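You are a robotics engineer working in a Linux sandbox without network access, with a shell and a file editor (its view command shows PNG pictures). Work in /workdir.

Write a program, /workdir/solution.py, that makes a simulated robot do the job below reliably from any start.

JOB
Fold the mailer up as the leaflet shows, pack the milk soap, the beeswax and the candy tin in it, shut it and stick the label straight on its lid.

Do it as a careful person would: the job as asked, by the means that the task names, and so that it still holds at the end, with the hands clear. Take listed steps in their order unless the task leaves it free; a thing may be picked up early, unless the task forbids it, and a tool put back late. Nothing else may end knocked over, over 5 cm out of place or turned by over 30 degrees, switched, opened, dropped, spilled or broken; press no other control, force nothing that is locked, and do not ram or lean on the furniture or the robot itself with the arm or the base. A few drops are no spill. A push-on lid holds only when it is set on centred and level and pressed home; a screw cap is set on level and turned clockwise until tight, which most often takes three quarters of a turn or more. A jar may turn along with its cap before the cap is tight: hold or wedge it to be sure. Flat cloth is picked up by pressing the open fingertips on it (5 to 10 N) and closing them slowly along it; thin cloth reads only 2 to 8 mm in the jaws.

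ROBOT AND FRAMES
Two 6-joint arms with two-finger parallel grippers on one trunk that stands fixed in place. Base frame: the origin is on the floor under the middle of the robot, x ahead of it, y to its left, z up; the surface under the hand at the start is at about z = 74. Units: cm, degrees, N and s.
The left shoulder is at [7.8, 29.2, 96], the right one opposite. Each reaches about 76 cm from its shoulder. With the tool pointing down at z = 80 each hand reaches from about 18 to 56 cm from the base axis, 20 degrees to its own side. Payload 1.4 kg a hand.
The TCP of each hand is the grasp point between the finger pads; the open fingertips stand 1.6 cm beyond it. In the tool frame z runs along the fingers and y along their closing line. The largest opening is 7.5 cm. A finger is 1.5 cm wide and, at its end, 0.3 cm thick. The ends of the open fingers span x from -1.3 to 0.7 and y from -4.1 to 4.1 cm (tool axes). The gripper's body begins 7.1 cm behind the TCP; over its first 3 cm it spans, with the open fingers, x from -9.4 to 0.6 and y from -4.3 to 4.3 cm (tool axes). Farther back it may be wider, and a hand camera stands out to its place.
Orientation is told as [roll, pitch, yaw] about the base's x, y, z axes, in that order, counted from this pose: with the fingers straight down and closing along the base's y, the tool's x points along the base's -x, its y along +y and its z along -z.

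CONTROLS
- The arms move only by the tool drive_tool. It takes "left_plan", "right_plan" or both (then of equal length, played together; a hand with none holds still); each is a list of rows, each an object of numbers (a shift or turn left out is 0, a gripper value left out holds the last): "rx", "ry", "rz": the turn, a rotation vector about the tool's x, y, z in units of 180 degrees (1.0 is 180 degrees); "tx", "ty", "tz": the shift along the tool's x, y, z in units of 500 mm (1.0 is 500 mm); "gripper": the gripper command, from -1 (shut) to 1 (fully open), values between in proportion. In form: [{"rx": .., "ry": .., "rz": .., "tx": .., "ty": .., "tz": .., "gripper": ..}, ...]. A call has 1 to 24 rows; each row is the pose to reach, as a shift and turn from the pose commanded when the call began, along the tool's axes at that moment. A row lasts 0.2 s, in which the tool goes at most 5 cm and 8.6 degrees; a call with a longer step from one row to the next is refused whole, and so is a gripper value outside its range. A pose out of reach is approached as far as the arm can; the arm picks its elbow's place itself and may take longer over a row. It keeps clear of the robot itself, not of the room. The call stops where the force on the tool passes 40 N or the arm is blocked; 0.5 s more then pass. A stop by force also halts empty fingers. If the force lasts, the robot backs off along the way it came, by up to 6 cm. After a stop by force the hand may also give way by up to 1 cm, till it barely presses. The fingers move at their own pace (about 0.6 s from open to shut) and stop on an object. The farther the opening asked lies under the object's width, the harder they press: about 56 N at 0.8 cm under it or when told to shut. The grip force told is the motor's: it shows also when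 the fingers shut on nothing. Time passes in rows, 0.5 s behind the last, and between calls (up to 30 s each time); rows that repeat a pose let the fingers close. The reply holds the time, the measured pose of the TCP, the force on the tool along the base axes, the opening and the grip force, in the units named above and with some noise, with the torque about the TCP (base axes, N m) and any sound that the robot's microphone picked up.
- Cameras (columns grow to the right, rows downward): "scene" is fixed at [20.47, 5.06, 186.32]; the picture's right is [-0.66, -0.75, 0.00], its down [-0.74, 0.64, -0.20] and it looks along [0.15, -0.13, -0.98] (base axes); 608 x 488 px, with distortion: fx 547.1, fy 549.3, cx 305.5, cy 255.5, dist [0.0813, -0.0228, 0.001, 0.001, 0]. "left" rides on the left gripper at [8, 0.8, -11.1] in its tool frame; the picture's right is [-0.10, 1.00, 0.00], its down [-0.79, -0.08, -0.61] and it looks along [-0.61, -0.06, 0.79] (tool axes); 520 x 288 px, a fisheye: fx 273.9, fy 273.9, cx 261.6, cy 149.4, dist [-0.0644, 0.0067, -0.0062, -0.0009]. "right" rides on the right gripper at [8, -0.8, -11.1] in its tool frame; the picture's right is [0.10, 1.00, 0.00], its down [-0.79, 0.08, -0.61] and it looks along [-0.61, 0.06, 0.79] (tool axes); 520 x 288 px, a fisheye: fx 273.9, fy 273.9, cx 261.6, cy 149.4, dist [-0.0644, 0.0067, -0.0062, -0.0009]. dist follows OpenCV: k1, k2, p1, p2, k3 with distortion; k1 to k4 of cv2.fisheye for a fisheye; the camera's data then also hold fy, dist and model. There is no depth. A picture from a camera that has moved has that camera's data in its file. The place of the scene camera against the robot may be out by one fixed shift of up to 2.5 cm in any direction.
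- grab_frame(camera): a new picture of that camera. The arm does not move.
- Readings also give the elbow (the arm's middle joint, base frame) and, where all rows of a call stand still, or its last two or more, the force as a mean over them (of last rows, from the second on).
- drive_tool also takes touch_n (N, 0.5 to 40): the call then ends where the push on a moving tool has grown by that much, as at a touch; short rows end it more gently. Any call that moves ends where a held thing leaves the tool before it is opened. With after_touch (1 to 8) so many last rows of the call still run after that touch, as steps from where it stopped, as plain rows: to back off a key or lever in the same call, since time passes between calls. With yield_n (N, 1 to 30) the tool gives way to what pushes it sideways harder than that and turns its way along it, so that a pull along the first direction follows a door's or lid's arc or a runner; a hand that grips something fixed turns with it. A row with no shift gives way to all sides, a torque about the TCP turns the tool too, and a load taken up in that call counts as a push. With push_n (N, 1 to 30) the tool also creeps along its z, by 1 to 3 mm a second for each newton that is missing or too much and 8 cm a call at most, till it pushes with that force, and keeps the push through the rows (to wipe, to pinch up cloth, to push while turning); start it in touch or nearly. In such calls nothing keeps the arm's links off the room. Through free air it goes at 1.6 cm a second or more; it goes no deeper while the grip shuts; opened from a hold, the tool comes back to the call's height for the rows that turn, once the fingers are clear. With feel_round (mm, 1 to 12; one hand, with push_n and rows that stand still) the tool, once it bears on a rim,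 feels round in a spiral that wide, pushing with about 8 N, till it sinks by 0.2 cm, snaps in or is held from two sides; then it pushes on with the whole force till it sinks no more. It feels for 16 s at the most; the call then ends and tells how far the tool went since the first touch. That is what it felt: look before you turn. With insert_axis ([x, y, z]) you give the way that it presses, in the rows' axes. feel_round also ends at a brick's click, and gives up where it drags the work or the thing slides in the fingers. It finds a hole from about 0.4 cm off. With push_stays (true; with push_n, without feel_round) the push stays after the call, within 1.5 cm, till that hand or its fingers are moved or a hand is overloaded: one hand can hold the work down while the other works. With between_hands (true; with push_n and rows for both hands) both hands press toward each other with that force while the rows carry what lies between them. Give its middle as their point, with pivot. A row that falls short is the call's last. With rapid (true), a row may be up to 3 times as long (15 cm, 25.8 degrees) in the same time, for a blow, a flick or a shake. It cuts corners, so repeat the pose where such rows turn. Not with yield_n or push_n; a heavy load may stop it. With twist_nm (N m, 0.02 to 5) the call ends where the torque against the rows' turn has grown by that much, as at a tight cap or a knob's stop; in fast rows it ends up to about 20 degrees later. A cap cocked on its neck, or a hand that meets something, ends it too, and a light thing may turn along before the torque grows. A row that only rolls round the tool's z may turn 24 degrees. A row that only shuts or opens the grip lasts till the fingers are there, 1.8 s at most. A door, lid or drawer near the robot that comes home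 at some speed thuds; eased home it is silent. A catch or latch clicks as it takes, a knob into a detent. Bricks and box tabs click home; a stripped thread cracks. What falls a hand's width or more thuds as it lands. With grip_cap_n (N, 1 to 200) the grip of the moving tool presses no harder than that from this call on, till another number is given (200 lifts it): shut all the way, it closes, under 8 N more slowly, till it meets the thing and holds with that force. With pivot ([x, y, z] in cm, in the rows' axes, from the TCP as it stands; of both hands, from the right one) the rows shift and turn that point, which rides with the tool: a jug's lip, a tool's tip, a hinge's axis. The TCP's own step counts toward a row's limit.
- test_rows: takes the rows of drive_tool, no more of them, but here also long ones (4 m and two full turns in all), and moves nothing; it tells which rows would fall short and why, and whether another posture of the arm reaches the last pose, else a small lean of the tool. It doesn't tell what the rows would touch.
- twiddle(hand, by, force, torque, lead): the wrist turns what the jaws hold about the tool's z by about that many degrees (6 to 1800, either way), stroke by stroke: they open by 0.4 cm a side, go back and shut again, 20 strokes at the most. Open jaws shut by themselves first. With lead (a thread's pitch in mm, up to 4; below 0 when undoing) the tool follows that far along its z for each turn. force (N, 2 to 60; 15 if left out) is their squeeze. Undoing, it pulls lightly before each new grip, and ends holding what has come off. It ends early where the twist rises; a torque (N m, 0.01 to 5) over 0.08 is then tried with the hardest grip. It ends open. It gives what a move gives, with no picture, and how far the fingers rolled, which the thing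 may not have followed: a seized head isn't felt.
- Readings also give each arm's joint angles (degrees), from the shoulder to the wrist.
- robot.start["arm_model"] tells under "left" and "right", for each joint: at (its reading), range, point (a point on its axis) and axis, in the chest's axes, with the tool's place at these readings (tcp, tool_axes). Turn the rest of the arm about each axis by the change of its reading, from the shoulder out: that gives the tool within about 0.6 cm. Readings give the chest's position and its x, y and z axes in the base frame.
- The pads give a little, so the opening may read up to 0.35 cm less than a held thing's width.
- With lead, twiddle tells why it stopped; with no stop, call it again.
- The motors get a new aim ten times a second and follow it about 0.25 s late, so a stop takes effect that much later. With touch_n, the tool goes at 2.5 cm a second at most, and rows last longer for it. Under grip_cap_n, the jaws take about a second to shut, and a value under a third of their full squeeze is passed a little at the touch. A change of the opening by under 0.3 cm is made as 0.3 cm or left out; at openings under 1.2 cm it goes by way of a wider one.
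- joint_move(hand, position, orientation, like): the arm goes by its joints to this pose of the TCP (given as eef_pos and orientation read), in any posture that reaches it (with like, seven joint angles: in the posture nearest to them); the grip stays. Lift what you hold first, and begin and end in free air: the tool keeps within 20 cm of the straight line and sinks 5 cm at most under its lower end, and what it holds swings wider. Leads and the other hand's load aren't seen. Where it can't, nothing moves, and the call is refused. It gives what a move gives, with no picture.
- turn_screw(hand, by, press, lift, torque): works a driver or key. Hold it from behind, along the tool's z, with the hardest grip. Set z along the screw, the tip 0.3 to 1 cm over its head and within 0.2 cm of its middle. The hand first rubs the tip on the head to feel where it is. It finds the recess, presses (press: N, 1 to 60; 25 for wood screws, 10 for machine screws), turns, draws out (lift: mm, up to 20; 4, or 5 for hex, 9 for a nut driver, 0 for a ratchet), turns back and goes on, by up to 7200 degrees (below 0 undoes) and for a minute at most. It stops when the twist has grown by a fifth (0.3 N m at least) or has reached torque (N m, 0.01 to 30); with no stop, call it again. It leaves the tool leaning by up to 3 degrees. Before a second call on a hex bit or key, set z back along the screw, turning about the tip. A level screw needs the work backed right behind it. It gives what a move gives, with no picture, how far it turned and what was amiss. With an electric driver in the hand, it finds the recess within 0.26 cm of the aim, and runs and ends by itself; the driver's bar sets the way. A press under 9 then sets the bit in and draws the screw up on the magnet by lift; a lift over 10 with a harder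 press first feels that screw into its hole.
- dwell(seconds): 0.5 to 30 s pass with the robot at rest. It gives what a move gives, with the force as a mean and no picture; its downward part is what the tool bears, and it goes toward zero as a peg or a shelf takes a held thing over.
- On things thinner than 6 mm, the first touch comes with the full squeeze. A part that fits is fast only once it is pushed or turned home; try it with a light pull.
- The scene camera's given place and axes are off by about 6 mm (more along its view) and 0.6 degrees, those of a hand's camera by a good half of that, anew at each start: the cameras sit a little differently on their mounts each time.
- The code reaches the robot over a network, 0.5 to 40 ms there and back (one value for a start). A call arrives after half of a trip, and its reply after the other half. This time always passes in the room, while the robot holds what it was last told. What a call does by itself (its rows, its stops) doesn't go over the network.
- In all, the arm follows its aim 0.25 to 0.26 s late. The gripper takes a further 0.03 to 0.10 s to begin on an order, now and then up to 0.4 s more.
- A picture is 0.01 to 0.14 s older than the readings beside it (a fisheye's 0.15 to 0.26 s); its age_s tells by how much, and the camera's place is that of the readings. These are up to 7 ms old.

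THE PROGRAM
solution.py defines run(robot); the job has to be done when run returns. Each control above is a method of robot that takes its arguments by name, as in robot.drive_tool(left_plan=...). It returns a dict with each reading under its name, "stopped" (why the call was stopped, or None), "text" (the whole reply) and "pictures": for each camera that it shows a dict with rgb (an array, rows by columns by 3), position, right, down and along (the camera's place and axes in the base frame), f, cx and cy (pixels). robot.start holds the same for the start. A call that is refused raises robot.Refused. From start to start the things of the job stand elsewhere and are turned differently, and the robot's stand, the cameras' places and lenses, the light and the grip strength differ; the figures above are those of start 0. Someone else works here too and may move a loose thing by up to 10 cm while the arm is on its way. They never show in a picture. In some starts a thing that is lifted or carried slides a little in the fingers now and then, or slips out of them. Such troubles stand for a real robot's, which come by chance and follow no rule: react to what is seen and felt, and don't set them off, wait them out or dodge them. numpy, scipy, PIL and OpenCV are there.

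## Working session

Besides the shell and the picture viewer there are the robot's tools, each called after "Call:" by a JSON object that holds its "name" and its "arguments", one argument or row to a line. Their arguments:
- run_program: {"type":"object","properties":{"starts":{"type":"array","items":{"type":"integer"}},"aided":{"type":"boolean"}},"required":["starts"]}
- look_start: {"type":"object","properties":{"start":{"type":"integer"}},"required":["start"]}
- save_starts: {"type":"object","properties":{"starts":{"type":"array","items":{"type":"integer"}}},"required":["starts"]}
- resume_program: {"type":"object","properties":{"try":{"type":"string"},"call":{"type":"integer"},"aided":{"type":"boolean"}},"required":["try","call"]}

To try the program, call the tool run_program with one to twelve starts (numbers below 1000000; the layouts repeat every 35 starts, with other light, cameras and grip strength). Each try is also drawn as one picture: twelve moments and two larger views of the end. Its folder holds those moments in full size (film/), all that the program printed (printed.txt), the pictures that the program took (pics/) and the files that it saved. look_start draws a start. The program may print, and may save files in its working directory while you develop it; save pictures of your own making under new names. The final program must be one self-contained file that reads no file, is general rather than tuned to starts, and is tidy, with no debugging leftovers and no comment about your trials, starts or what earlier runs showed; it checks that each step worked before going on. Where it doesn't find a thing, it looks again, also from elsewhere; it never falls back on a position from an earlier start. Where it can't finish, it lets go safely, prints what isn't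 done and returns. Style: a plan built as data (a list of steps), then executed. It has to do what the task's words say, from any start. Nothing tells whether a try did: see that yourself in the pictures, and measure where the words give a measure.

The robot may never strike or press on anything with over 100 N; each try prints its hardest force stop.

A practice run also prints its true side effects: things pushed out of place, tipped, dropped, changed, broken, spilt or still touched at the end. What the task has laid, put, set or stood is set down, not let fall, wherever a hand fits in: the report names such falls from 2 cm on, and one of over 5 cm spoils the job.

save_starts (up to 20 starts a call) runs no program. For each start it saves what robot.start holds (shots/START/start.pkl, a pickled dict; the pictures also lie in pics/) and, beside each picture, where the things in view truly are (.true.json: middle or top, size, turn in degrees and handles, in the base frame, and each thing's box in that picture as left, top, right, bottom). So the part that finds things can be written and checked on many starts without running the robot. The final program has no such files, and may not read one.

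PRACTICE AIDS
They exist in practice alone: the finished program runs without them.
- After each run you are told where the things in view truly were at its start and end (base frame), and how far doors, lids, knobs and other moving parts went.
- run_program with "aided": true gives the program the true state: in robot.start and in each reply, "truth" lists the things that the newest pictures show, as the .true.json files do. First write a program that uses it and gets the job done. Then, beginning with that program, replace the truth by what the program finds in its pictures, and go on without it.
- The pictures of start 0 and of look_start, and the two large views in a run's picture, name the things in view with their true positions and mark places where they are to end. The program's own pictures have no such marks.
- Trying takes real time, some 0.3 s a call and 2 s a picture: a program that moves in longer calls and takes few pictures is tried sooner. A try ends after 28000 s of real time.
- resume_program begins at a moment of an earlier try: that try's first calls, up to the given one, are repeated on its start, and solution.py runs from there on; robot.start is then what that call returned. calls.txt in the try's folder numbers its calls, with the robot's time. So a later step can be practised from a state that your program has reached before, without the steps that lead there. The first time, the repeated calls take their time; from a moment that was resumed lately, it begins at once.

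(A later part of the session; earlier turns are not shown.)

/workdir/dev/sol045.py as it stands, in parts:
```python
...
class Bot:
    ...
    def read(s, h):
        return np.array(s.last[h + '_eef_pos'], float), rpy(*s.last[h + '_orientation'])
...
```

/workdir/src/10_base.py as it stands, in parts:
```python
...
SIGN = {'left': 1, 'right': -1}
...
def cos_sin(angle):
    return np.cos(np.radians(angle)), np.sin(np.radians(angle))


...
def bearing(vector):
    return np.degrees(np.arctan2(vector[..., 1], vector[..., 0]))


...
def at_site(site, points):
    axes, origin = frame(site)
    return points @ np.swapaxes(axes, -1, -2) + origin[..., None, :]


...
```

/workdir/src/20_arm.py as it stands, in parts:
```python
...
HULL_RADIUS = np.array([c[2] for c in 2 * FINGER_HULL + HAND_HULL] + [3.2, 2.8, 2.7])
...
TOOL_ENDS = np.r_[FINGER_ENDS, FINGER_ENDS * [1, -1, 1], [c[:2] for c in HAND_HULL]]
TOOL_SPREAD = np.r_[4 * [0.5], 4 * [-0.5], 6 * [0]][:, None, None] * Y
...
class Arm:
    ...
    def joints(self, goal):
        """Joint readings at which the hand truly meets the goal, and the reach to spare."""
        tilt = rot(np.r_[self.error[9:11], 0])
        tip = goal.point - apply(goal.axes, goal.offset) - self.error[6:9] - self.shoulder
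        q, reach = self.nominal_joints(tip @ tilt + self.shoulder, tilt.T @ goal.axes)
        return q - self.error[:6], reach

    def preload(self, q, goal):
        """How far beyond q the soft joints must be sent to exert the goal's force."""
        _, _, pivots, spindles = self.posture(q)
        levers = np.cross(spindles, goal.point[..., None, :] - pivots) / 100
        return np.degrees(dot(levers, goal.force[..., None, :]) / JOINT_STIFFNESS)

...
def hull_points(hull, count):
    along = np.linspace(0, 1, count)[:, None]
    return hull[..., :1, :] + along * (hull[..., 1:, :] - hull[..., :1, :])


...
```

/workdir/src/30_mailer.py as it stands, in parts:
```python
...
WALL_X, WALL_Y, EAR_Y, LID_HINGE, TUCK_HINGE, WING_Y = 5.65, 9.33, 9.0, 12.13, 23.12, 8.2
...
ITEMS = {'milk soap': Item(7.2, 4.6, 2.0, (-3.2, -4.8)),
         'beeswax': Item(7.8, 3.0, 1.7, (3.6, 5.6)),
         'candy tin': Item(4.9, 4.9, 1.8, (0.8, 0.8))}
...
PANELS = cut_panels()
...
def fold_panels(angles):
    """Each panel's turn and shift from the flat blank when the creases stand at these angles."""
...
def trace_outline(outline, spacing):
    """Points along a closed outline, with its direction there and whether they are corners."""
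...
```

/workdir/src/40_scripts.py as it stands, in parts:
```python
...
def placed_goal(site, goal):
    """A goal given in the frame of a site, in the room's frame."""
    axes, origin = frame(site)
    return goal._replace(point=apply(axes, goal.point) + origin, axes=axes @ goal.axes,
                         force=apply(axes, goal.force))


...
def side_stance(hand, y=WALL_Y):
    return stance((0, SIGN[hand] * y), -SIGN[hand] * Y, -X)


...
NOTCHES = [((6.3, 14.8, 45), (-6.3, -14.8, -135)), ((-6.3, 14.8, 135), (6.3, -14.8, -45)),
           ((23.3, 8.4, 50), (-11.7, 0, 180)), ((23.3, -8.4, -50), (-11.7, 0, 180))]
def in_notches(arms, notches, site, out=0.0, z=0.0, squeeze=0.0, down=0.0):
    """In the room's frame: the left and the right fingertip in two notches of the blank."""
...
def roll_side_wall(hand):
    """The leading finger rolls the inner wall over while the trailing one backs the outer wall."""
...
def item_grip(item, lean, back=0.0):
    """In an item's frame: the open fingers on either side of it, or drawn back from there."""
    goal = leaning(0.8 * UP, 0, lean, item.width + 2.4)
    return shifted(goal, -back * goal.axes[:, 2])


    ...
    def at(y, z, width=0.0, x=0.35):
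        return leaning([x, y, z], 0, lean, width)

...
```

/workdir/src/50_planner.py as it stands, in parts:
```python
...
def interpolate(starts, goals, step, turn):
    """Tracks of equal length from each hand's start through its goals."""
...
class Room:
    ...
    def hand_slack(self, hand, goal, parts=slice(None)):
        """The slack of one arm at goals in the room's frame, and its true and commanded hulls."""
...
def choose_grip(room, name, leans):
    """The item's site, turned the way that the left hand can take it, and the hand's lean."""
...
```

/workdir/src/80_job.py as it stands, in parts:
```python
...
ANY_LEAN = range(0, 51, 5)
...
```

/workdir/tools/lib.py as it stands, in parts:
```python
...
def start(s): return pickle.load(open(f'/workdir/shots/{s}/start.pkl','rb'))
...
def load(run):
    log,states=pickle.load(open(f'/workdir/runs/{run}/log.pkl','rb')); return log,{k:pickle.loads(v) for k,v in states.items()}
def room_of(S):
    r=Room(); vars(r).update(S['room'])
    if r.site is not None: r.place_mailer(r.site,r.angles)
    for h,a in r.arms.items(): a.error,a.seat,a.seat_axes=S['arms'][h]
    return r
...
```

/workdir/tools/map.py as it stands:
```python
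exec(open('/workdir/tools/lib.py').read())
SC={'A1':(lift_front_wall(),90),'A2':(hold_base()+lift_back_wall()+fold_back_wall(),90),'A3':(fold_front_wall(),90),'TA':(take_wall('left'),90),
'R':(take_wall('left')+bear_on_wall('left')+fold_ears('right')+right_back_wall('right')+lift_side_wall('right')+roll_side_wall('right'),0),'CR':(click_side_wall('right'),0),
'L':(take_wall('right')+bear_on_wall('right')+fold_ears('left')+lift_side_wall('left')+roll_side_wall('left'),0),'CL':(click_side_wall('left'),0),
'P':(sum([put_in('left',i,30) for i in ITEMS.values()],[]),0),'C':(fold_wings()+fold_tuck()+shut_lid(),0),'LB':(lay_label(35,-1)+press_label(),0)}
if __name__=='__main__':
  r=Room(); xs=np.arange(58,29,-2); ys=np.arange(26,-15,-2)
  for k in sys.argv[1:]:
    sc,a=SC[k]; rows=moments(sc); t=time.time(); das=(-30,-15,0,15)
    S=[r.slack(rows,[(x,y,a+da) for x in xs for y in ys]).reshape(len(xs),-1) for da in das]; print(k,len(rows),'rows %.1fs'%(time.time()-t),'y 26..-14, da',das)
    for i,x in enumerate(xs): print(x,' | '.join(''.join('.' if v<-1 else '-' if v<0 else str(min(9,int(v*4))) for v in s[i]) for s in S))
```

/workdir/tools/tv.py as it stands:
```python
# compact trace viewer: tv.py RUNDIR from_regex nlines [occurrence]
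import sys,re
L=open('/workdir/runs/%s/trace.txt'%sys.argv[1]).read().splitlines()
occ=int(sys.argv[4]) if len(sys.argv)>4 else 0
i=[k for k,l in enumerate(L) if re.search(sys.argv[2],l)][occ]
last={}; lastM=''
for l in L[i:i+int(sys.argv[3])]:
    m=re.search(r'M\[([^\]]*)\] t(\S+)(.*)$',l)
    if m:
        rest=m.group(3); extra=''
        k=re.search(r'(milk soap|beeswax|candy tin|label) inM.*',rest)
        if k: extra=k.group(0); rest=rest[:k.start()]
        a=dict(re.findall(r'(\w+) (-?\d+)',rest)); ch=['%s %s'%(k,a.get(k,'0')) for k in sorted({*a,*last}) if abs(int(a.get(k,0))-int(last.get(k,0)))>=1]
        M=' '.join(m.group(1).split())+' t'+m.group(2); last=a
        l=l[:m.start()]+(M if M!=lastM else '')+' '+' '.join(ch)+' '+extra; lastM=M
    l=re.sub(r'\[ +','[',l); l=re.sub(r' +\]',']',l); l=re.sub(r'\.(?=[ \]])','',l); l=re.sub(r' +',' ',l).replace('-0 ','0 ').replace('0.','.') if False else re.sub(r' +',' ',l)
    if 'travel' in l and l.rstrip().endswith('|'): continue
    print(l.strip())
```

```bash
cd /workdir; python3 tools/tv.py 046_start8 "STEP 15" 22 | cut -c1-170; echo; python3 tools/tv.py 046_start11 "STEP 9" 34 | cut -c1-170
```

```text
793 #399 STEP 15 fold the left ears in
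794 #400 l [-5.6 4 3.8] err[0 -0.3 0.1] F[1 0 1] w0.23 | 43.7 4 0 t0 Lbe -11 Lfe -9 Rbe 90 Rfe 90 Ri 90 Ro 90 Rt 89 back 88 front 90
795 #401 l [-5.6 4 3.8] err[0 -0.3 0] F[1 0 0] w2.99 |
796 #402 l [-5.6 4 10] err[-0.3 0.1 -0] F[0 -1 -1] w2.99 |
808 #407 r [-5.7 -4 3.8] err[-0.1 0.4 -0.1] F[1 0 1] w3.98 |
810 #408 r [-5.7 -4 3.8] err[-0.2 0.5 -0.1] F[0 -1 2] w0.23 |
812 #409 r [-5.7 -4 3.8] err[-0.4 0.1 -0.5] F[1 2 18] w0.23 |
816 #411 l [9.7 10.4 3.3] err[-0.1 -0.3 0.1] F[-4 0 1] w0.0 |
823 #413 l [3.4 5.4 3.3] err[0.8 -0.4 0.8] F[-1 1 0] w0.0 | Lbe 164 back 89
825 #414 l [-0.3 12.5 3.3] err[-0.1 0.1 -0] F[0 -1 -2] w0.0 | Lbe 93
829 #416 l [-9.7 10.4 3.3] err[-0.1 0 0.1] F[1 2 1] w0.0 | Lfe -4
834 #417 l [-3.4 5.4 3.3] err[-0.4 0.7 -0.3] F[4 5 -1] w0.0 | 43.8 3.6 -1 t0 Lfe 163
836 #418 l [0.3 12.5 3.3] err[0 0.1 -0] F[-3 -1 1] w0.0 | Lfe 91
839 #419 travel l [21.6 45.6 99] | back 88
839 #420 LOOK [44 3.6 -0.9] back 87 front 83 Lbe -7 Lfe 85 | d [0.2 -0 0.1]
839 #420 TROUBLE the left back ear stands at only -7 degrees |
842 #423 r [-5.7 -3.7 3.8] err[-0.1 0.1 -0.3] F[0 0 1] w1.43 |
843 #424 r [-5.7 -6.5 10.1] err[0.1 -0.1 -0.2] F[1 1 -1] w1.43 |

366 #176 STEP 9 fold the right ears in
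368 #177 l [-5.6 4 3.8] err[-0.4 0.5 -0.2] F[-1 3 19] w0.22 | 39.2 12.8 11 t0 Lbe -13 Lfe -8 Rbe -13 Rfe -8 back 81 front 90
374 #179 r [9.7 -10.4 3.3] err[-0 0 0.3] F[-5 -1 1] w0.0 |
380 #181 r [3.4 -5.4 3.3] err[1.1 0.6 1.6] F[-1 -1 1] w0.0 | Rbe 151 back 67
382 #182 r [-0.3 -12.5 3.3] err[-0.2 -0 -0.5] F[2 1 0] w0.0 | Rbe 85
386 #184 r [-9.7 -10.4 3.3] err[0.1 -0 0.4] F[-2 -3 3] w0.0 | Rfe 0
391 #185 r [-3.4 -5.4 3.3] err[-0.8 0.1 -0.2] F[3 -1 -2] w0.0 | 39.2 12.7 11 t0 Rfe 170
393 #186 r [0.3 -12.5 3.3] err[-0 -0.2 0] F[-3 -1 1] w0.0 | Rfe 95
398 #188 LOOK [39.6 12.8 11.5] back 68 front 89 Rbe 85 Rfe 85 | d [0.4 0.1 0.5]
398 #188 STEP 10 stand the back wall upright
404 #190 r [14 -7.5 6.5] err[0.9 -1.8 0.1] F[-4 -6 2] w0.0 | 39.5 13.2 14 t0 back 69
406 #191 r [6.4 -7.5 5.5] err[0.2 -0.7 0.3] F[4 -3 0] w0.0 | 39.4 13.2 14 t0 Rw 12 back 92 front 91 lid 3
408 #192 r [9 -17 7] err[-0 -0.3 -0.3] F[3 0 0] w0.0 | Rw 0 back 86 front 90
413 #193 travel r [21.6 -45.6 99] | lid 0
413 #194 LOOK [39.9 13.2 13.9] back 88 front 89 | d [0.5 0 -0.1]
413 #194 STEP 11 lift the right wall
418 #196 r [-0.8 -24 1.2] err[0.1 0.1 0.2] F[0 0 1] w3.85 |
421 #197 r [-0.8 -22.6 1.3] err[0 0.2 0.1] F[2 -5 -1] w3.89 | Ro 3
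424 #198 r [-0.8 -22.6 1.3] err[-0.1 -0.4 -0.3] F[2 -5 -2] w3.89 | Ro 0
425 #199 r [-1.5 -21.3 1.2] err[-0 -1.6 -0.7] F[-3 -3 2] w3.85 |
430 #200 r [-1 -7.9 10.6] err[-0.3 0.9 0.3] F[-2 -2 0] w4.48 | 39.5 13.2 14 t0
433 #201 r [-1 -18.2 5.8] err[-0.1 -0.1 0] F[0 0 2] w4.48 |
434 #202 r [-1 -26.3 7] err[-0.2 -0 -0.1] F[-2 1 2] w3.0 |
438 #204 LOOK [39.9 13.3 14.1] back 87 front 89 | d [0.4 0.1 0.1]
438 #204 TROUBLE the right outer stands at only 1 degrees |
440 #206 l [-5.6 4.3 3.8] err[-0.2 0.2 -0.1] F[-1 0 0] w1.44 | 39.4 13.1 13 t0 front 85
442 #207 l [-5.4 7.1 10.1] err[-0.1 0 -0] F[-1 -1 -1] w1.44 | back 85
```

```bash
cd /workdir; cat > tools/clr.py <<'E'
exec(open('/workdir/tools/lib.py').read())
def panel_pts(angles,names,sp=.4):
    placed=fold_panels(angles); o=[]
    for n in names:
        ol=np.array(PANELS[n].outline,np.float32); lo,hi=ol.min(0),ol.max(0)
        g=[(x,y,0) for x in np.arange(lo[0],hi[0],sp) for y in np.arange(lo[1],hi[1],sp) if cv2.pointPolygonTest(ol,(float(x),float(y)),False)>=0]
        p=np.r_[g,trace_outline(PANELS[n].outline,sp)[0]]; o.append(p@placed[n][0].T+placed[n][1])
    return KDTree(np.concatenate(o))
def tool_hull(hand,g):
    local=(TOOL_ENDS+TOOL_SPREAD*g.width)*[1,SIGN[hand],1]; return local@g.axes.T+g.point-g.axes@g.offset
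def clr(hand,g,tree):
    return (tree.query(hull_points(tool_hull(hand,g),12))[0].min(-1)-HULL_RADIUS[:14]).min()-.14
def track_of(script,hand):
    now=None; out=[]
    for e in script:
        if isinstance(e,Travel) and e.hand==hand and e.goal: now=e.goal; out.append(now)
        for m in (e.bite+[e.roll] if isinstance(e,Scoop) else [e]):
            if isinstance(m,Move) and hand in m.goals:
                t=interpolate({hand:now or m.goals[hand][0]},{hand:m.goals[hand]},1,5)[hand]; out+=t; now=m.goals[hand][-1]
    return out
E
cat > /tmp/e1.py <<'E'
exec(open('/workdir/tools/clr.py').read())
hand='left'; at=side_stance(hand,EAR_Y); A={'back':89,'front':90}
W=panel_pts(A,['left wing','lid']); B=panel_pts(A,['back']); F=panel_pts(A,['front'])
def behind(angle,poses,k=-1,radius=4.2,z=3.3):
    c,s=cos_sin(angle); normal=np.array([s,-k*c,0]); point=np.array([-radius*c,k*(5.75-radius*s),z])-0.6*normal
    return at(*point,*[np.interp(angle,[0,90,155],p) for p in poses])
An=[-62,-30,0,20,40,60,80,100,120,140,155]
for poses,z in ((([50,50,38],[15,20,36],[0,-8,-18]),3.3),(([50,50,38],[0,18,36],[0,-8,-18]),3.3),(([58,55,38],[15,20,36],[0,-8,-18]),3.3),(([58,55,38],[15,25,36],[0,-8,-18]),2.6),(([60,55,45],[10,30,40],[0,-8,-18]),3.0),(([60,55,45],[10,30,40],[0,-20,-25]),3.0)):
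    print(poses,z,'\n W',np.array([clr(hand,behind(a,poses,z=z),W) for a in An]).round(1),'\n B',np.array([clr(hand,behind(a,poses,z=z),B) for a in An]).round(1))
E
OMP_NUM_THREADS=1 python3 /tmp/e1.py; grep -n "Lw" runs/046_start8/trace.txt | head -3 | cut -c1-200
```

```text
([50, 50, 38], [15, 20, 36], [0, -8, -18]) 3.3 
 W [1.8 2.8 3.7 4.1 3.8 3.3 2.5 1.6 0.6 0.7 0.7] 
 B [3.6 3.7 3.8 3.8 3.8 3.8 3.7 3.3 2.8 2.3 1.8]
([50, 50, 38], [0, 18, 36], [0, -8, -18]) 3.3 
 W [3.8 3.9 3.8 3.7 3.8 3.2 2.4 1.5 0.4 0.7 0.7] 
 B [3.7 3.8 3.8 3.8 3.8 3.8 3.6 3.2 2.7 2.3 1.8]
([58, 55, 38], [15, 20, 36], [0, -8, -18]) 3.3 
 W [2.7 3.9 4.3 4.4 4.2 3.9 3.2 2.1 0.9 0.8 0.7] 
 B [3.7 3.8 3.8 3.8 3.8 3.8 3.8 3.4 2.9 2.3 1.8]
([58, 55, 38], [15, 25, 36], [0, -8, -18]) 2.6 
 W [2.8 4.1 4.8 5.  4.7 4.4 3.8 2.8 1.5 1.  0.7] 
 B [3.7 3.8 3.8 3.8 3.8 3.8 3.8 3.6 3.  2.3 1.8]
([60, 55, 45], [10, 30, 40], [0, -8, -18]) 3.0 
 W [3.6 4.4 4.6 4.7 4.5 4.2 3.8 3.2 2.5 2.  1.8] 
 B [3.7 3.8 3.8 3.8 3.8 3.8 3.9 3.7 3.4 2.8 2. ]
([60, 55, 45], [10, 30, 40], [0, -20, -25]) 3.0 
 W [3.6 4.4 4.6 4.8 4.6 4.6 4.6 4.3 3.7 3.1 2.5] 
 B [3.7 3.8 3.8 3.8 3.8 3.9 3.9 3.9 3.6 2.8 2. ]
391: 849 #425    travel r [ 21.6 -45.6  99. ] | M[43.8  3.6 -1. ] t0 back 88 front 90 Lbe 93 Lfe 91 Lw 26 Rbe 90 Rfe 90 Ri 90 Ro 90 Rt 89
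392: 851 #427    travel l [ 7.9 51.9 99. ] | M[43.8  3.6 -1. ] t0 back 88 front 90 Lbe 93 Lfe 91 Lw 26 Rbe 90 Rfe 90 Ri 90 Ro 90 Rt 89
393: 851 #428  LOOK [44.1  3.6 -0.8] back 87 front 83 Lbe -7 Lfe 85 | d [ 0.3 -0.   0.2] M[43.8  3.6 -1. ] t0 back 88 front 90 Lbe 93 Lfe 91 Lw 26 Rbe 90 Rfe 90 Ri 90 Ro 90 Rt 89
```

```bash
cd /workdir; for s in 0 1 5 6 10 3; do echo "== $s"; grep -E "TROUBLE|SITE" runs/046_start$s/trace.txt | head -5 | cut -c1-260; done; python3 - <<'E'
import re,glob
import numpy as np
for f in sorted(glob.glob('/workdir/runs/046_start*/trace.txt')):
    L=open(f).read().splitlines()
    for l in L:
        m=re.search(r'([lr]) \[ *(-?3\.4) +(-?5\.4) +3\.3\] err(\[[^\]]*\])',l)
        if m: print(m.group(1),m.group(2),m.group(4),end='; ')
E
```

```text
== 0
  68 #37  SITE [40.  6. 90.] 1.0
 210 #103 TROUBLE right hand out of reach, approached as far as the arm can: row 15 (row 15: the arm would meet the other arm; short by 2.5 cm and 5.0 degrees) | M[33.  0. 13.] t0 
 250 #124  SITE [40.  6. 90.] 1.0
 266 #127 TROUBLE right hand out of reach, approached as far as the arm can: row 15 (row 15: the arm would meet the other arm; short by 0.7 cm and 1.0 degrees) | M[33.  0. 13.] t0 
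 307 #148  SITE [40.  6. 90.] 1.0
== 1
  56 #33  SITE [36. 14. 90.] 1.0
 143 #77 TROUBLE right hand out of reach, approached as far as the arm can: row 5 (row 5: the arm would meet the robot's body; short by 1.3 cm and 1.0 degrees) | M[25.2 -2.1 14. ] t0 
 158 #88  SITE [36. 14. 90.] 1.0
 173 #93 TROUBLE right hand out of reach, approached as far as the arm can: row 5 (row 5: the arm would meet the robot's body; short by 1.3 cm and 1.0 degrees) | M[25.2 -2.1 14. ] t0 
 188 #104  SITE [36. 14. 90.] 1.0
== 5
  57 #33  SITE [36. 14. 90.] 1.0
 135 #74 TROUBLE right hand out of reach, approached as far as the arm can: row 15 (row 15: the arm would meet the robot's body; short by 0.6 cm and 1.0 degrees) | M[ 32.5   0.7 -18. ] t0 
 151 #85  SITE [36. 14. 90.] 1.0
 164 #89 TROUBLE right hand out of reach, approached as far as the arm can: row 1 (row 1: the arm would meet the robot's body; short by 1.1 cm and 0.0 degrees) | M[ 32.5   0.7 -18. ] t0 
 180 #100  SITE [36. 14. 90.] 1.0
== 6
  70 #37  SITE [38. 10. 90.] 1.0
 153 #79 TROUBLE right hand out of reach, approached as far as the arm can: row 15 (row 15: the arm would meet the other arm; short by 2.8 cm and 4.0 degrees) | M[ 36.1  11.7 -13. ] t0 
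 171 #90  SITE [38. 10. 90.] 1.0
 188 #93 TROUBLE right hand out of reach, approached as far as the arm can: row 15 (row 15: the arm would meet the other arm; short by 2.1 cm and 3.0 degrees) | M[ 36.1  11.7 -13. ] t0 
 206 #104  SITE [38. 10. 90.] 1.0
== 10
  70 #36  SITE [38. 14. 90.] 1.0
  86 #42 TROUBLE the left hand is 0.0 cm open | M[38.7  4.4 25. ] t0 
  95 #51  SITE [38. 14. 90.] 1.0
 152 #77 TROUBLE left hand out of reach, approached as far as the arm can: row 2 (row 2: the arm would meet the robot's body; short by 1.0 cm and 0.0 degrees) | M[38.7  4.4 25. ] t0 
 162 #87  SITE [38. 14. 90.] 1.0
== 3
  69 #37  SITE [42. 12. 96.] 0.7
 172 #87  SITE [42. 12. 96.] 0.7
 203 #99  SITE [42. 12. 96.] 0.7
 214 #102 TROUBLE the mailer has moved | M[46.   7.3 24. ] t0 
 230 #113  SITE [42. 12. 96.] 0.7
r 3.4 [1.1 0.6 1.6]; r -3.4 [-0.8  0.1 -0.2]; r 3.4 [1.2 0.5 1.6]; r -3.4 [-0.7  0.1 -0.1]; r 3.4 [1.2 0.7 1.5]; r -3.4 [-0.8  0.3 -0.1]; r 3.4 [1.2 0.6 1.7]; r -3.4 [-0.5 -0.2 -0.2]; r 3.4 [1.2 0.5 1.5]; r -3.4 [-0.6  0.  -0.1]; r 3.4 [1.3 0.6 1.6]; r -3.4 [-0.6  0.1 -0. ]; r 3.4 [1.2 0.5 1.5]; r -3.4 [-0.9  0.2 -0.3]; r 3.4 [1.2 0.8 1.8]; r -3.4 [-1.1  0.2 -0.2]; l 3.4 [ 0.8 -0.4  0.8]; l -3.4 [-0.4  0.7 -0.3]; l 3.4 [0.5 0.9 0.2]; l -3.4 [-0.2  0.3 -0.4]; l 3.4 [ 0.5  0.7 -0. ]; l -3.4 [-0.5  0.2 -0.3]; l 3.4 [ 0.3  0.7 -0.1]; l -3.4 [-0.6  0.2 -0.3]; l 3.4 [0.1 0.6 0.1]; l -3.4 [-0.6  0.2 -0.4]; r 3.4 [1.1 0.6 1.6]; r -3.4 [-0.7  0.  -0.2]; 
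```

```bash
cd /workdir; sed -n 76,79p runs/046_start1/calls.txt | cut -c1-300; ls runs/046_start1; for s in 1 5 10; do grep -B3 -m1 "robot's body" runs/046_start$s/trace.txt | cut -c1-200; done; grep -B3 -m1 "other arm" runs/046_start0/trace.txt | cut -c1-200
```

```text
76 141.6 s drive_tool
77 143.2 s drive_tool
78 143.2 s grab_frame
79 144.7 s drive_tool
calls.txt
film
film.png
log.pkl
pics
printed.txt
solution.py
trace.txt
 141 #74    travel r [ 21.4 -19.7  79. ] | M[25.2 -2.1 14. ] t0 
 142 #76    l [ 7.7 16.2  1.2] err[-0.2 -0.1 -0.1] F[-1  0  1] w0.0 r [ -7.7 -16.2   1.2] err[-0.1  0.1  0.1] F[-1  0  1] w0.0 | M[25.2 -2.1 14. ] t0  
 143 #77    l [ 7.2 15.9 -0.3] err[0. 0. 0.] F[1 2 3] w0.0 r [ -7.9 -16.1  -0.1] err[0. 0. 0.] F[0 0 1] w0.0 | M[25.2 -2.1 14. ] t0  
 143 #77 TROUBLE right hand out of reach, approached as far as the arm can: row 5 (row 5: the arm would meet the robot's body; short by 1.3 cm and 1.0 degrees) | M[25.2 -2.1 14. ] t0 
 126 #72  SEEN beeswax scene [38.2 60.3 43. ] d [-1.5  0.6 -1. ]
 126 #72  SEEN candy tin scene [49.9 59.8 26. ] d [-1.5  0.9 73. ]
 132 #73    travel l [43.4 14.3 79. ] | M[ 32.5   0.7 -18. ] t0 
 135 #74 TROUBLE right hand out of reach, approached as far as the arm can: row 15 (row 15: the arm would meet the robot's body; short by 0.6 cm and 1.0 degrees) | M[ 32.5   0.7 -18. ] t0 
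 148 #75    l [12.  42.8  0.8] err[-0.1  0.1  0. ] F[ 1 -1  1] w2.96 | M[38.7  4.4 25. ] t0  beeswax inM [10.3 42.3  0.9] yaw 10 tilt 1
 151 #76    l [12.  42.8  0.8] err[-0.  -0.2 -0.1] F[-1 -2  4] w5.44 | M[38.7  4.4 25. ] t0  beeswax inM [10.3 42.3  0.8] yaw 10 tilt 0
 152 #77    l [10.9 42.6  2.5] err[0. 0. 0.] F[ 1  0 -1] w5.44 | M[38.7  4.4 25. ] t0  beeswax inM [10.3 42.3  0.8] yaw 10 tilt 0
 152 #77 TROUBLE left hand out of reach, approached as far as the arm can: row 2 (row 2: the arm would meet the robot's body; short by 1.0 cm and 0.0 degrees) | M[38.7  4.4 25. ] t0 
 198 #100  SEEN beeswax left [59.9 50.6 20. ] d [1.4 0.3 0. ]
 198 #100  SEEN candy tin left [34.  49.4 -6. ] d [ 1.1  0.  41. ]
 205 #102    travel l [ 44.6 -14.   79. ] | M[33.  0. 13.] t0 
 210 #103 TROUBLE right hand out of reach, approached as far as the arm can: row 15 (row 15: the arm would meet the other arm; short by 2.5 cm and 5.0 degrees) | M[33.  0. 13.] t0 
```

```bash
cd /workdir; cat tools/dry.py | head -60
```

```text
# offline run on a fake robot with painted pictures:  dry.py STARTS [-v]
exec(open('/workdir/tools/lib.py').read())
V='-v' in sys.argv
class Fake:
    class Refused(Exception): pass
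    def __init__(s,n):
        s.start=start(n); s.L=dict(s.start); s.T=truth(n); s.room=randerr(troom(n),n); s.n=n; s.t=0; s.calls=s.pics=0; s.job=None
        s.items={k:tsite(s.T[k],0) for k in ITEMS}; s.label=tsite(s.T['label']); s.site=tsite(s.T['mailer']); s.w={h:7.5 for h in HANDS}; s.worst={}
        for h in HANDS: seat(s.room.arms[h],h,n)
        s.P={h:(np.array(s.start[h+'_eef_pos']),reading(s.start,h)[1]) for h in HANDS}
    def q(s,h): p,R=s.P[h]; return s.room.arms[h].nominal_joints(p+1.6*R[:,2],R)
    def reply(s,**k):
        for h,(p,R) in s.P.items():
            s.L[h+'_eef_pos']=list(p); s.L[h+'_orientation']=list(Rotation.from_matrix(R@LEVEL).as_euler('xyz',degrees=True)); c=s.job.carried
            s.L[h+'_grip_width']=max(s.w[h],ITEMS[c].width if c in ITEMS and h=='left' else .22)
        return dict(s.L,text='',stopped=None,time=s.t,heard='click',**k)
    def note(s,k,v):
        if v<0:
            f=sys._getframe(); o=[]
            while f:
                if f.f_code.co_filename.endswith('80_job.py'): o.append(f.f_code.co_name)
                f=f.f_back
            k=(k,'T' if 'travel' in o else 'M'); s.worst[k]=min(s.worst.get(k,0),round(float(v),1))
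    def drive_tool(s,**a):
        P0=dict(s.P); n=max(len(a.get(h+'_plan',[])) for h in HANDS); s.calls+=1; s.t+=n*.2+.5; assert 0<n<=24
        for i in range(n):
            H={}
            for h in HANDS:
                if h+'_plan' in a:
                    r=a[h+'_plan'][i]; p0,R0=P0[h]; p=p0+R0@[r['tx'],r['ty'],r['tz']]*50; R=R0@rot(np.array([r['rx'],r['ry'],r['rz']])*180)
                    assert norm(p-s.P[h][0])<5 and norm(turn_between(R,s.P[h][1]))<8.6,'long row'
                    s.P[h]=p,R; s.w[h]=3.75*(r['gripper']+1)
                q,re=s.q(h); A=s.room.arms[h]; H[h]=A.hull(A.nominal(q),s.w[h])
                if h+'_plan' in a:
                    s.note(h[0]+'joint',joint_slack(q)-.01); s.note(h[0]+'reach',re-.01); s.note('trunk',s.room.trunk_clearance(H[h]))
                    if s.job.room.site is not None and sys._getframe(3).f_code.co_name=='travel':
                        hh=A.hull(A.posture(q),s.w[h]); s.note(h[0]+'loose',s.job.room.loose_clearance(hh)); s.note(h[0]+'room',s.job.room.clearance(hh)+.5)
            s.note('gap',hull_gap(H['left'],H['right'])+.3)
        return s.reply()
    def joint_move(s,hand,position,orientation,like):
        s.P[hand]=np.array(position),Rotation.from_euler('xyz',orientation,degrees=True).as_matrix()@LEVEL; s.t+=1; return s.reply()
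    def dwell(s,seconds): s.t+=seconds; return s.reply()
    def grab_frame(s,camera):
        d=dict(s.start['pictures'][camera]); s.pics+=1; j=s.job; r=s.room; P=Picture.__new__(Picture); P.lens=d
        if camera=='scene': P.position,P.axes=camera_pose(d)
        else:
            A=r.arms[camera]; q=s.q(camera)[0]; P.position,P.axes=A.camera(q); p,R=A.camera(q,np.zeros(17)); d.update(position=p,right=R[:,0],down=R[:,1],along=R[:,2])
        im=np.zeros_like(d['rgb']); im[:]=(170,130,90)
        def paint(pts,c):
            pts=np.concatenate([np.linspace(a,b,12) for a,b in zip(pts,np.roll(pts,-1,0))]); cv2.fillPoly(im,[np.round(P.project(pts)*16).astype(np.int32)],c,cv2.LINE_AA,4)
        def box(site,L,W,z): return at_site(site,np.c_[footprint(L,W),np.full(len(footprint(L,W)),z)])
        for x in np.arange(0,70,10):
            for y in np.arange(0,130,10):
                b=box([r.near+x+5,RIGHT[s.n]+y+5,0],10.3,10.4,0)
                if (((b-P.position)@P.axes)[:,2]>-2).all(): paint(b,(105,138,120))
        l=r.leaflet; paint(np.array([[l[0]+l[2]*y+z*.58,l[1]+y,74+z] for y,z in ((-21,0),(21,0),(21,26),(-21,26))]),(240,240,235))
        for z in np.arange(0,7.6,1.5): paint(box(s.label+np.r_[heading(s.label[2])[:2]*3.8,0],12,12.01,z),(50,52,60))
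        if not s.peeled: paint(box(s.label,9,6,7.5),(240,240,245))
        site,ang=(s.site,{}) if j.room.site is None else (s.site,s.ang)
        for pts in np.split(mailer_shape(site,ang).points+UP*.1,RIM_SPLITS): cv2.fillPoly(im,[np.round(P.project(pts)*16).astype(np.int32)],(215,165,105),cv2.LINE_AA,4)
```

```bash
cd /workdir; cat > /tmp/e2.py <<'E'
exec(open('/workdir/tools/lib.py').read())
log,S=load('046_start1'); r=room_of([v for k,v in S.items() if k[0]==2][0]); print(r.site,r.arms['right'].error)
for pose in ((2,1.2),(2,0),(2,0,0,3),(1.3,0,1,3),(0,0,3,3)):
    g=in_notches(r.arms,NOTCHES[0],r.site,*pose)['right']; s,t,told=r.hand_slack('right',g)
    o=(np.maximum(told[...,0]-16.6,told[...,2]-86).min(-1)-HULL_RADIUS); print(pose,g.point,s.round(1),o.argmin(),o.min().round(1),told[o.argmin()].round(1).tolist())
log,S=load('046_start10'); r=room_of([v for k,v in S.items() if k[0]==2][1]); print(r.items)
site,lean=choose_grip(r,'beeswax',ANY_LEAN); print(site,lean)
for back in (2.5,0):
    g=placed_goal(site,item_grip(ITEMS['beeswax'],lean,back));  s,t,told=r.hand_slack('left',g); print(s,r.arms['left'].joints(g)[0]); print(told[[8,11,12,13,14,15]].round(1).tolist())
E
OMP_NUM_THREADS=1 python3 /tmp/e2.py; grep -n "test_rows" dev/*.py | head -5 | cut -c1-220
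```

```text
[24.98 -2.14 13.94] [ 0.43  0.19  0.83  0.16  1.41 -0.44  0.08  0.27 -0.07 -0.16 -0.9  -0.31  0.3  -0.    0.31 -0.53 -0.04]
(2, 1.2) [ 21.4  -19.74  75.2 ] 0.6 12 0.6 [[14.8, -25.1, 88.7], [14.8, -25.1, 88.6]]
(2, 0) [ 21.4  -19.74  74.  ] -0.6 12 -0.6 [[14.8, -25.1, 87.5], [14.8, -25.1, 87.4]]
(2, 0, 0, 3) [ 21.4  -19.74  74.  ] -0.8 12 -0.8 [[14.8, -25.1, 87.3], [14.8, -25.1, 87.2]]
(1.3, 0, 1, 3) [ 21.76 -19.14  74.  ] -1.0 12 -1.0 [[15.4, -24.3, 87.1], [15.4, -24.3, 87.0]]
(0, 0, 3, 3) [ 22.43 -18.02  74.  ] -1.4 12 -1.4 [[16.7, -22.7, 86.7], [16.7, -22.7, 86.6]]
{'milk soap': array([ 38.1,  41.3, -16.5]), 'beeswax': array([ 40.8,  27.2, -89.5]), 'candy tin': array([48.15, 30.7 ,  6.  ])}
[ 40.8  27.2 -89.5] 30
7.4313013446599046 [ -5.74  33.08 110.75  41.76  60.1  -94.71]
[[[40.6, 30.4, 89.3], [40.7, 32.1, 92.3]], [[40.4, 35.0, 88.3], [40.8, 42.1, 84.7]], [[40.8, 42.5, 83.9], [40.7, 42.4, 83.8]], [[40.8, 33.4, 94.5], [40.8, 32.9, 93.7]], [[42.8, 33.7, 94.3], [47.7, 34.2, 93.8]], [[41.8, 31.1, 101.9], [41.3, 36.1, 101.9]]]
6.641342951072389 [ -3.7   35.85 112.39  36.18  59.96 -92.35]
[[[40.6, 29.1, 87.1], [40.7, 30.9, 90.1]], [[40.4, 33.7, 86.1], [40.8, 40.9, 82.5]], [[40.8, 41.3, 81.7], [40.7, 41.2, 81.6]], [[40.8, 32.2, 92.3], [40.8, 31.7, 91.5]], [[42.8, 32.4, 92.2], [47.8, 32.7, 91.8]], [[41.5, 29.8, 99.7], [41.2, 34.8, 99.7]]]
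dev/e1.py:18:    print(robot.test_rows(left_plan=[dict(tx=-0.9)])['text'])
dev/e7.py:32:        try: r=robot.test_rows(**{h+'_plan':[row(h,P[h][0],P[h][2]),row(h,P[h][1],P[h][2])] for h in HANDS})['text']
```

```bash
cd /workdir; cat > /tmp/e2.py <<'E'
exec(open('/workdir/tools/lib.py').read())
log,S=load('046_start10'); e=[e for e in log if e['pic'][0]<76][-1]; r=room_of(e['state']); print(r.items,r.site,r.near,r.left,r.leaflet)
p=at_site(r.site,np.array([[12,42.8,0]]))[0]; site=np.r_[p[:2],bearing(p-r.arms['left'].shoulder)]; print(site)
for lean in (20,30,40):
  for back in (0,2,4,6,8):
    g=placed_goal(site,item_grip(ITEMS['beeswax'],lean,back));  s,t,told=r.hand_slack('left',g); print(lean,back,s.round(1),r.arms['left'].joints(g)[0].round(),told[12,0].round(1),told[15].round(1).tolist())
E
OMP_NUM_THREADS=1 python3 /tmp/e2.py; python3 tools/tv.py 046_start10 "STEP 2" 60 | grep -E "SEEN|TROUBLE|travel" | cut -c1-120 | head -24
```

```text
{'milk soap': array([52.35, 47.  , 22.5 ]), 'beeswax': array([ 40.8,  27.2, -89.5]), 'candy tin': array([48.2, 30.7, 13. ])} [39.31  4.19 25.75] 17.5 55.5 [ 64.08 -13.75  -0.01]
[31.52 47.96 35.13]
20 0 1.9 [-34.  22. 136.   5.  91.   2.] [20.5 40.5 84.6] [[29.5, 43.1, 100.0], [26.6, 47.2, 100.0]]
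20 2 1.3 [-34.  17. 136.   9.  91.   2.] [19.9 40.1 86.5] [[28.9, 42.7, 101.9], [26.1, 46.8, 101.9]]
20 4 0.8 [-34.  13. 137.  13.  91.   2.] [19.4 39.7 88.4] [[28.4, 42.3, 103.8], [25.6, 46.4, 103.8]]
20 6 2.2 [-34.   8. 137.  18.  91.   2.] [18.8 39.3 90.3] [[27.8, 41.9, 105.7], [25.0, 46.0, 105.7]]
20 8 4.1 [-34.   4. 136.  23.  91.   2.] [18.3 38.9 92.2] [[27.3, 41.5, 107.6], [24.5, 45.6, 107.6]]
30 0 0.6 [-34.  19. 147. -13.  91.   2.] [19.2 39.6 82.1] [[25.9, 40.6, 98.8], [23.1, 44.7, 98.8]]
30 2 -0.2 [-34.  12. 148.  -8.  91.   2.] [18.4 39.  83.9] [[25.1, 40.0, 100.6], [22.3, 44.1, 100.6]]
30 4 -1.0 [-34.   6. 150.  -3.  91.   2.] [17.6 38.4 85.6] [[24.3, 39.4, 102.3], [21.5, 43.5, 102.3]]
30 6 -0.7 [-34.   0. 150.   2.  91.   2.] [16.8 37.8 87.3] [[23.5, 38.8, 104.1], [20.7, 43.0, 104.1]]
30 8 1.0 [-34.  -6. 150.   8.  91.   2.] [16.  37.3 89.1] [[22.6, 38.2, 105.8], [19.8, 42.4, 105.8]]
40 0 -0.3 [-34.  19. 157. -34.  91.   2.] [18.3 39.  79.4] [[22.5, 38.2, 96.9], [19.7, 42.4, 96.9]]
40 2 -1.4 [-34.  12. 160. -29.  91.   2.] [17.2 38.2 80.9] [[21.5, 37.5, 98.5], [18.7, 41.6, 98.5]]
40 4 -2.4 [-34.   4. 162. -23.  91.   2.] [16.2 37.5 82.5] [[20.4, 36.7, 100.0], [17.6, 40.9, 100.0]]
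40 6 -3.5 [-34.  -4. 163. -17.  91.   2.] [15.1 36.7 84. ] [[19.4, 36.0, 101.6], [16.6, 40.1, 101.6]]
40 8 -2.5 [-34. -13. 164.  -9.  91.   2.] [14.1 36.  85.6] [[18.3, 35.3, 103.1], [15.5, 39.4, 103.1]]
76 #37 travel l [33.3 37.9 82.1] | 38.7 4.4 25 t0
77 #39 SEEN milk soap left [37.3 37.6 -18] d [1 0.2 0]
86 #42 TROUBLE the left hand is 0.0 cm open |
95 #51 SEEN milk soap scene [38.1 41.3 -16.5] d [0.4 -0.3 0.5]
95 #51 SEEN beeswax scene [40.8 27.2 -89.5] d [0.5 -0.2 0.5]
95 #51 SEEN candy tin scene [48.2 30.7 6] d [0.6 -0.1 5]
105 #54 SEEN milk soap left [38.8 41.8 -18] d [1.1 0.2 -1]
124 #64 SEEN milk soap scene [52.4 47 22.5] d [0.1 -0.3 1.5]
124 #64 SEEN beeswax scene [40.8 27.2 -89.5] d [0.5 -0.2 0.5]
124 #64 SEEN candy tin scene [48.2 30.7 13] d [0.6 -0.1 12]
133 #68 SEEN beeswax left [41 27 -90] d [0.7 -0.4 0]
152 #77 TROUBLE left hand out of reach, approached as far as the arm can: row 2 (row 2: the arm would meet the robot's b
162 #87 SEEN milk soap scene [52.4 47 22.5] d [0.1 -0.3 1.5]
162 #87 SEEN beeswax scene [30.7 46.7 39] d [0.5 -0.4 4]
162 #87 SEEN candy tin scene [48.2 30.7 13] d [0.6 -0.1 12]
169 #90 SEEN beeswax left [31.3 47.9 35.5] d [1.1 0.8 0.5]
```

```bash
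cd /workdir; cat > /tmp/e2.py <<'E'
exec(open('/workdir/tools/lib.py').read())
for run,call in (('046_start8',333),('046_start8',356),('046_start11',229)):
  log,S=load(run); r=room_of(S[12,call]); print(r.site)
  for m in roll_side_wall('right')[-6:-2]:
    g=placed_goal(r.site,m.goals['right'][-1]); a=r.arms['right']; q=a.joints(g)[0]; print((q+a.preload(q,g)).round(1),r.hand_slack('right',g)[0].round(1))
print([j['range'] for j in start(0)['arm_model']['right']['joints']] if 'joints' in start(0)['arm_model']['right'] else start(0)['arm_model']['right'])
E
OMP_NUM_THREADS=1 python3 /tmp/e2.py
```

```text
[41.91 10.52  8.33]
[ 38.7  38.6 106.5   4.4  89.2  35.1] 8.8
[41.8 40.7 99.7 12.8 97.2 33.9] 8.8
[ 44.3  43.4  93.5  19.2 103.1  33.6] 8.8
[ 44.3  43.4  93.5  19.2 103.1  33.6] 8.8
[39.6  10.09 14.94]
[ 38.6  37.  109.3   3.1  85.8  29.3] 8.8
[ 41.9  38.5 103.7  10.   94.4  28. ] 8.8
[ 44.7  40.6  98.8  15.2 100.7  27.6] 8.8
[ 44.7  40.6  98.8  15.2 100.7  27.6] 8.8
[39.71 13.1  12.05]
[ 43.4  38.7 105.8   5.2  91.7  40.9] 7.3
[46.4 40.8 98.9 13.6 99.7 39.6] 7.4
[ 48.9  43.4  92.7  20.1 105.5  39.3] 7.3
[ 48.9  43.4  92.7  20.1 105.5  39.3] 7.3
{'at': [44.36, 17.43, 0.0, 89.77, 72.52, 89.53, 44.16], 'range': [[-148.0, 173.0], [-88.0, 118.0], [0.0, 0.0], [2.0, 175.0], [-88.0, 88.0], [2.0, 178.0], [-118.0, 118.0]], 'point': [[6.0, -30.0, -4.09], [7.43, -28.6, 0.0], [7.43, -28.6, 0.0], [13.08, -23.07, 25.19], [31.09, -5.47, 23.67], [33.94, -2.68, 16.29], [31.11, -5.41, 12.75]], 'axis': [[0.0, 0.0, 1.0], [-0.6991, 0.715, 0.0], [0.0, 0.0, 0.0], [-0.6991, 0.715, 0.0], [-0.6991, 0.715, 0.0], [-0.715, -0.6991, -0.0049], [-0.0022, 0.0093, -1.0]], 'slides': [False, False, False, False, False, False, False], 'tcp': [26.68, -5.3, -0.34], 'tool_axes': [[-1.0, -0.0034, 0.0022], [-0.0034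, 1.0, 0.0093], [-0.0022, 0.0093, -1.0]]}
```

```bash
cd /workdir; cat > /tmp/e1.py <<'E'
exec(open('/workdir/tools/clr.py').read())
hand='right'; at=side_stance(hand,EAR_Y)
T={b:panel_pts({'back':b},['right wing','lid']) for b in (64,72,80,92)}
def wallx(b,z): return 5.65+z/np.tan(np.radians(b))+.45
for z,tilt,lean,yaw,u in ((5.5,54,15,0,1.5),(4.5,60,10,0,1.5),(4.5,60,10,0,1),(4,60,15,0,1),(4,62,20,0,1),(4,60,15,15,1),(4,60,15,-15,1),(4,60,25,-15,1)):
    print((z,tilt,lean,yaw,u),'touch',[round(clr(hand,at(u,-wallx(b,z),z,tilt,lean,yaw),T[b]),1) for b in T],'appr',[round(min(clr(hand,at(uu,-v,z,tilt,lean,yaw),T[64]) for uu in range(-8,2)),1) for v in (10,11,12)],
      'low',(tool_hull(hand,at(u,-7,z,tilt,lean,yaw))[...,2].min(-1)-HULL_RADIUS[:14]).min().round(1))
E
OMP_NUM_THREADS=1 python3 /tmp/e1.py; ls tools; cat tools/sites.py | head -30
```

```text
(5.5, 54, 15, 0, 1.5) touch [np.float64(-0.9), np.float64(-0.9), np.float64(-0.8), np.float64(-1.0)] appr [np.float64(-0.7), np.float64(-0.9), np.float64(-0.9)] low 5.2
(4.5, 60, 10, 0, 1.5) touch [np.float64(-0.2), np.float64(-0.0), np.float64(0.0), np.float64(-0.6)] appr [np.float64(-0.4), np.float64(-0.5), np.float64(-0.2)] low 4.2
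(4.5, 60, 10, 0, 1) touch [np.float64(0.2), np.float64(0.4), np.float64(0.4), np.float64(-0.1)] appr [np.float64(-0.4), np.float64(-0.5), np.float64(-0.2)] low 4.2
(4, 60, 15, 0, 1) touch [np.float64(0.6), np.float64(0.8), np.float64(0.8), np.float64(0.2)] appr [np.float64(-0.1), np.float64(-0.2), np.float64(-0.1)] low 3.7
(4, 62, 20, 0, 1) touch [np.float64(0.6), np.float64(1.1), np.float64(1.2), np.float64(0.9)] appr [np.float64(0.1), np.float64(-0.1), np.float64(-0.0)] low 3.6
(4, 60, 15, 15, 1) touch [np.float64(0.1), np.float64(0.4), np.float64(0.2), np.float64(0.3)] appr [np.float64(-0.1), np.float64(0.0), np.float64(0.2)] low 3.7
(4, 60, 15, -15, 1) touch [np.float64(0.6), np.float64(1.0), np.float64(1.1), np.float64(0.9)] appr [np.float64(0.0), np.float64(-0.3), np.float64(-0.4)] low 3.7
(4, 60, 25, -15, 1) touch [np.float64(0.6), np.float64(0.8), np.float64(1.0), np.float64(1.1)] appr [np.float64(0.3), np.float64(-0.2), np.float64(-0.6)] low 3.6
build.py
clr.py
dbg.py
drag.py
dry.py
kintest.py
lib.py
map.py
sites.py
tv.py
why.py
_n=__name__; __name__="x"; exec(open("/workdir/tools/map.py").read()); __name__=_n
g=lambda *k:[moments(SC[x][0]) for x in k]
PH={'A':(g('A1','A2','A3','TA'),90,FLAT),'R':(g('R','CR'),0,WALLS_UP),'L':(g('L','CL'),0,RIGHT_ROLLED),'C':(g('C'),0,OPEN_BOX),'LB':(g('LB'),0,SHUT_BOX)}
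for s in eval(sys.argv[1]):
    r=randerr(troom(s),s); o=f'{s:2d} e{r.near:4.1f} lab {r.label.round()} '
    for k,(rows,a,ang) in PH.items():
        S=np.array([(x,y,a+d) for x in range(34,56,2) for y in range(-8,24,3) for d in range(-25,26,10)],float)
        sl=r.mailer_slack(ang,S)
        for rw in rows:
            ok=sl>0
            if ok.any(): sl[ok]=np.minimum(sl[ok],r.slack(rw,S[ok]))
        o+=f'| {k} n{(sl>0).sum():3d} {S[sl.argmax()].astype(int)} {sl.max():.1f}'
    print(o,flush=True)
```

```bash
cd /workdir; python3 - <<'E'
import re,glob
import numpy as np
P={'front':(r'r \[-12\. +2\.3 +1\.3\]',r'r \[-10\.6 +3\. +1\.2\]',0,1,'front'),'back':(r'l \[28\.[89] +-0\.7 +1\.3\]',r'l \[27\.5 +-?0\. +1\.2\]',0,-1,'back'),'R':(r'r \[ *-0\.8 +-22\.6 +1\.3\]',r'r \[ *-1\.5 +-21\.3 +1\.2\]',1,1,'Ro'),'L':(r'l \[ *-0\.8 +22\.6 +1\.3\]',r'l \[ *-1\.5 +21\.3 +1\.2\]',1,-1,'Lo')}
for k,(a,b,ax,sg,nm) in P.items():
  o=[]
  for f in sorted(glob.glob('/workdir/runs/046_start*/trace.txt')):
    L=open(f).read().splitlines()
    E=lambda l:sg*float(re.search(r'err\[([^\]]*)\]',l).group(1).split()[ax])
    A=lambda l:(re.search(r' %s (-?\d+)'%nm,l) or [0,0])[1]
    for i,l in enumerate(L):
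        if re.search(b,l): o.append('%.1f,%.1f,%.1f:%s'%(E(L[i-2]),E(L[i-1]),E(l),A(l)))
  print(k,*o)
E
```

```text
front 0.2,0.6,-0.4:0 0.1,1.2,-0.4:3 0.2,0.5,-0.5:0 0.2,1.0,-0.3:3 0.0,0.6,-0.4:0 0.2,0.3,-0.6:0
back 0.1,0.3,-0.0:3 0.1,1.4,0.1:3 -0.0,0.7,0.0:3 0.2,1.4,-0.1:3 0.1,0.3,-0.1:3 0.2,0.2,-0.2:0
R 0.2,-0.4,-1.6:0 0.3,0.5,-0.5:4 0.2,0.7,-0.4:5 0.1,-0.5,-1.6:0 0.1,-0.5,-1.6:0 0.1,-0.5,-1.6:0 -0.0,-0.6,-1.7:0 0.2,0.6,-0.5:4 0.2,0.6,-0.5:4 0.1,0.3,-0.6:4 0.0,-0.5,-1.7:0 0.0,-0.6,-1.8:0 0.1,-0.5,-1.6:0
L
```

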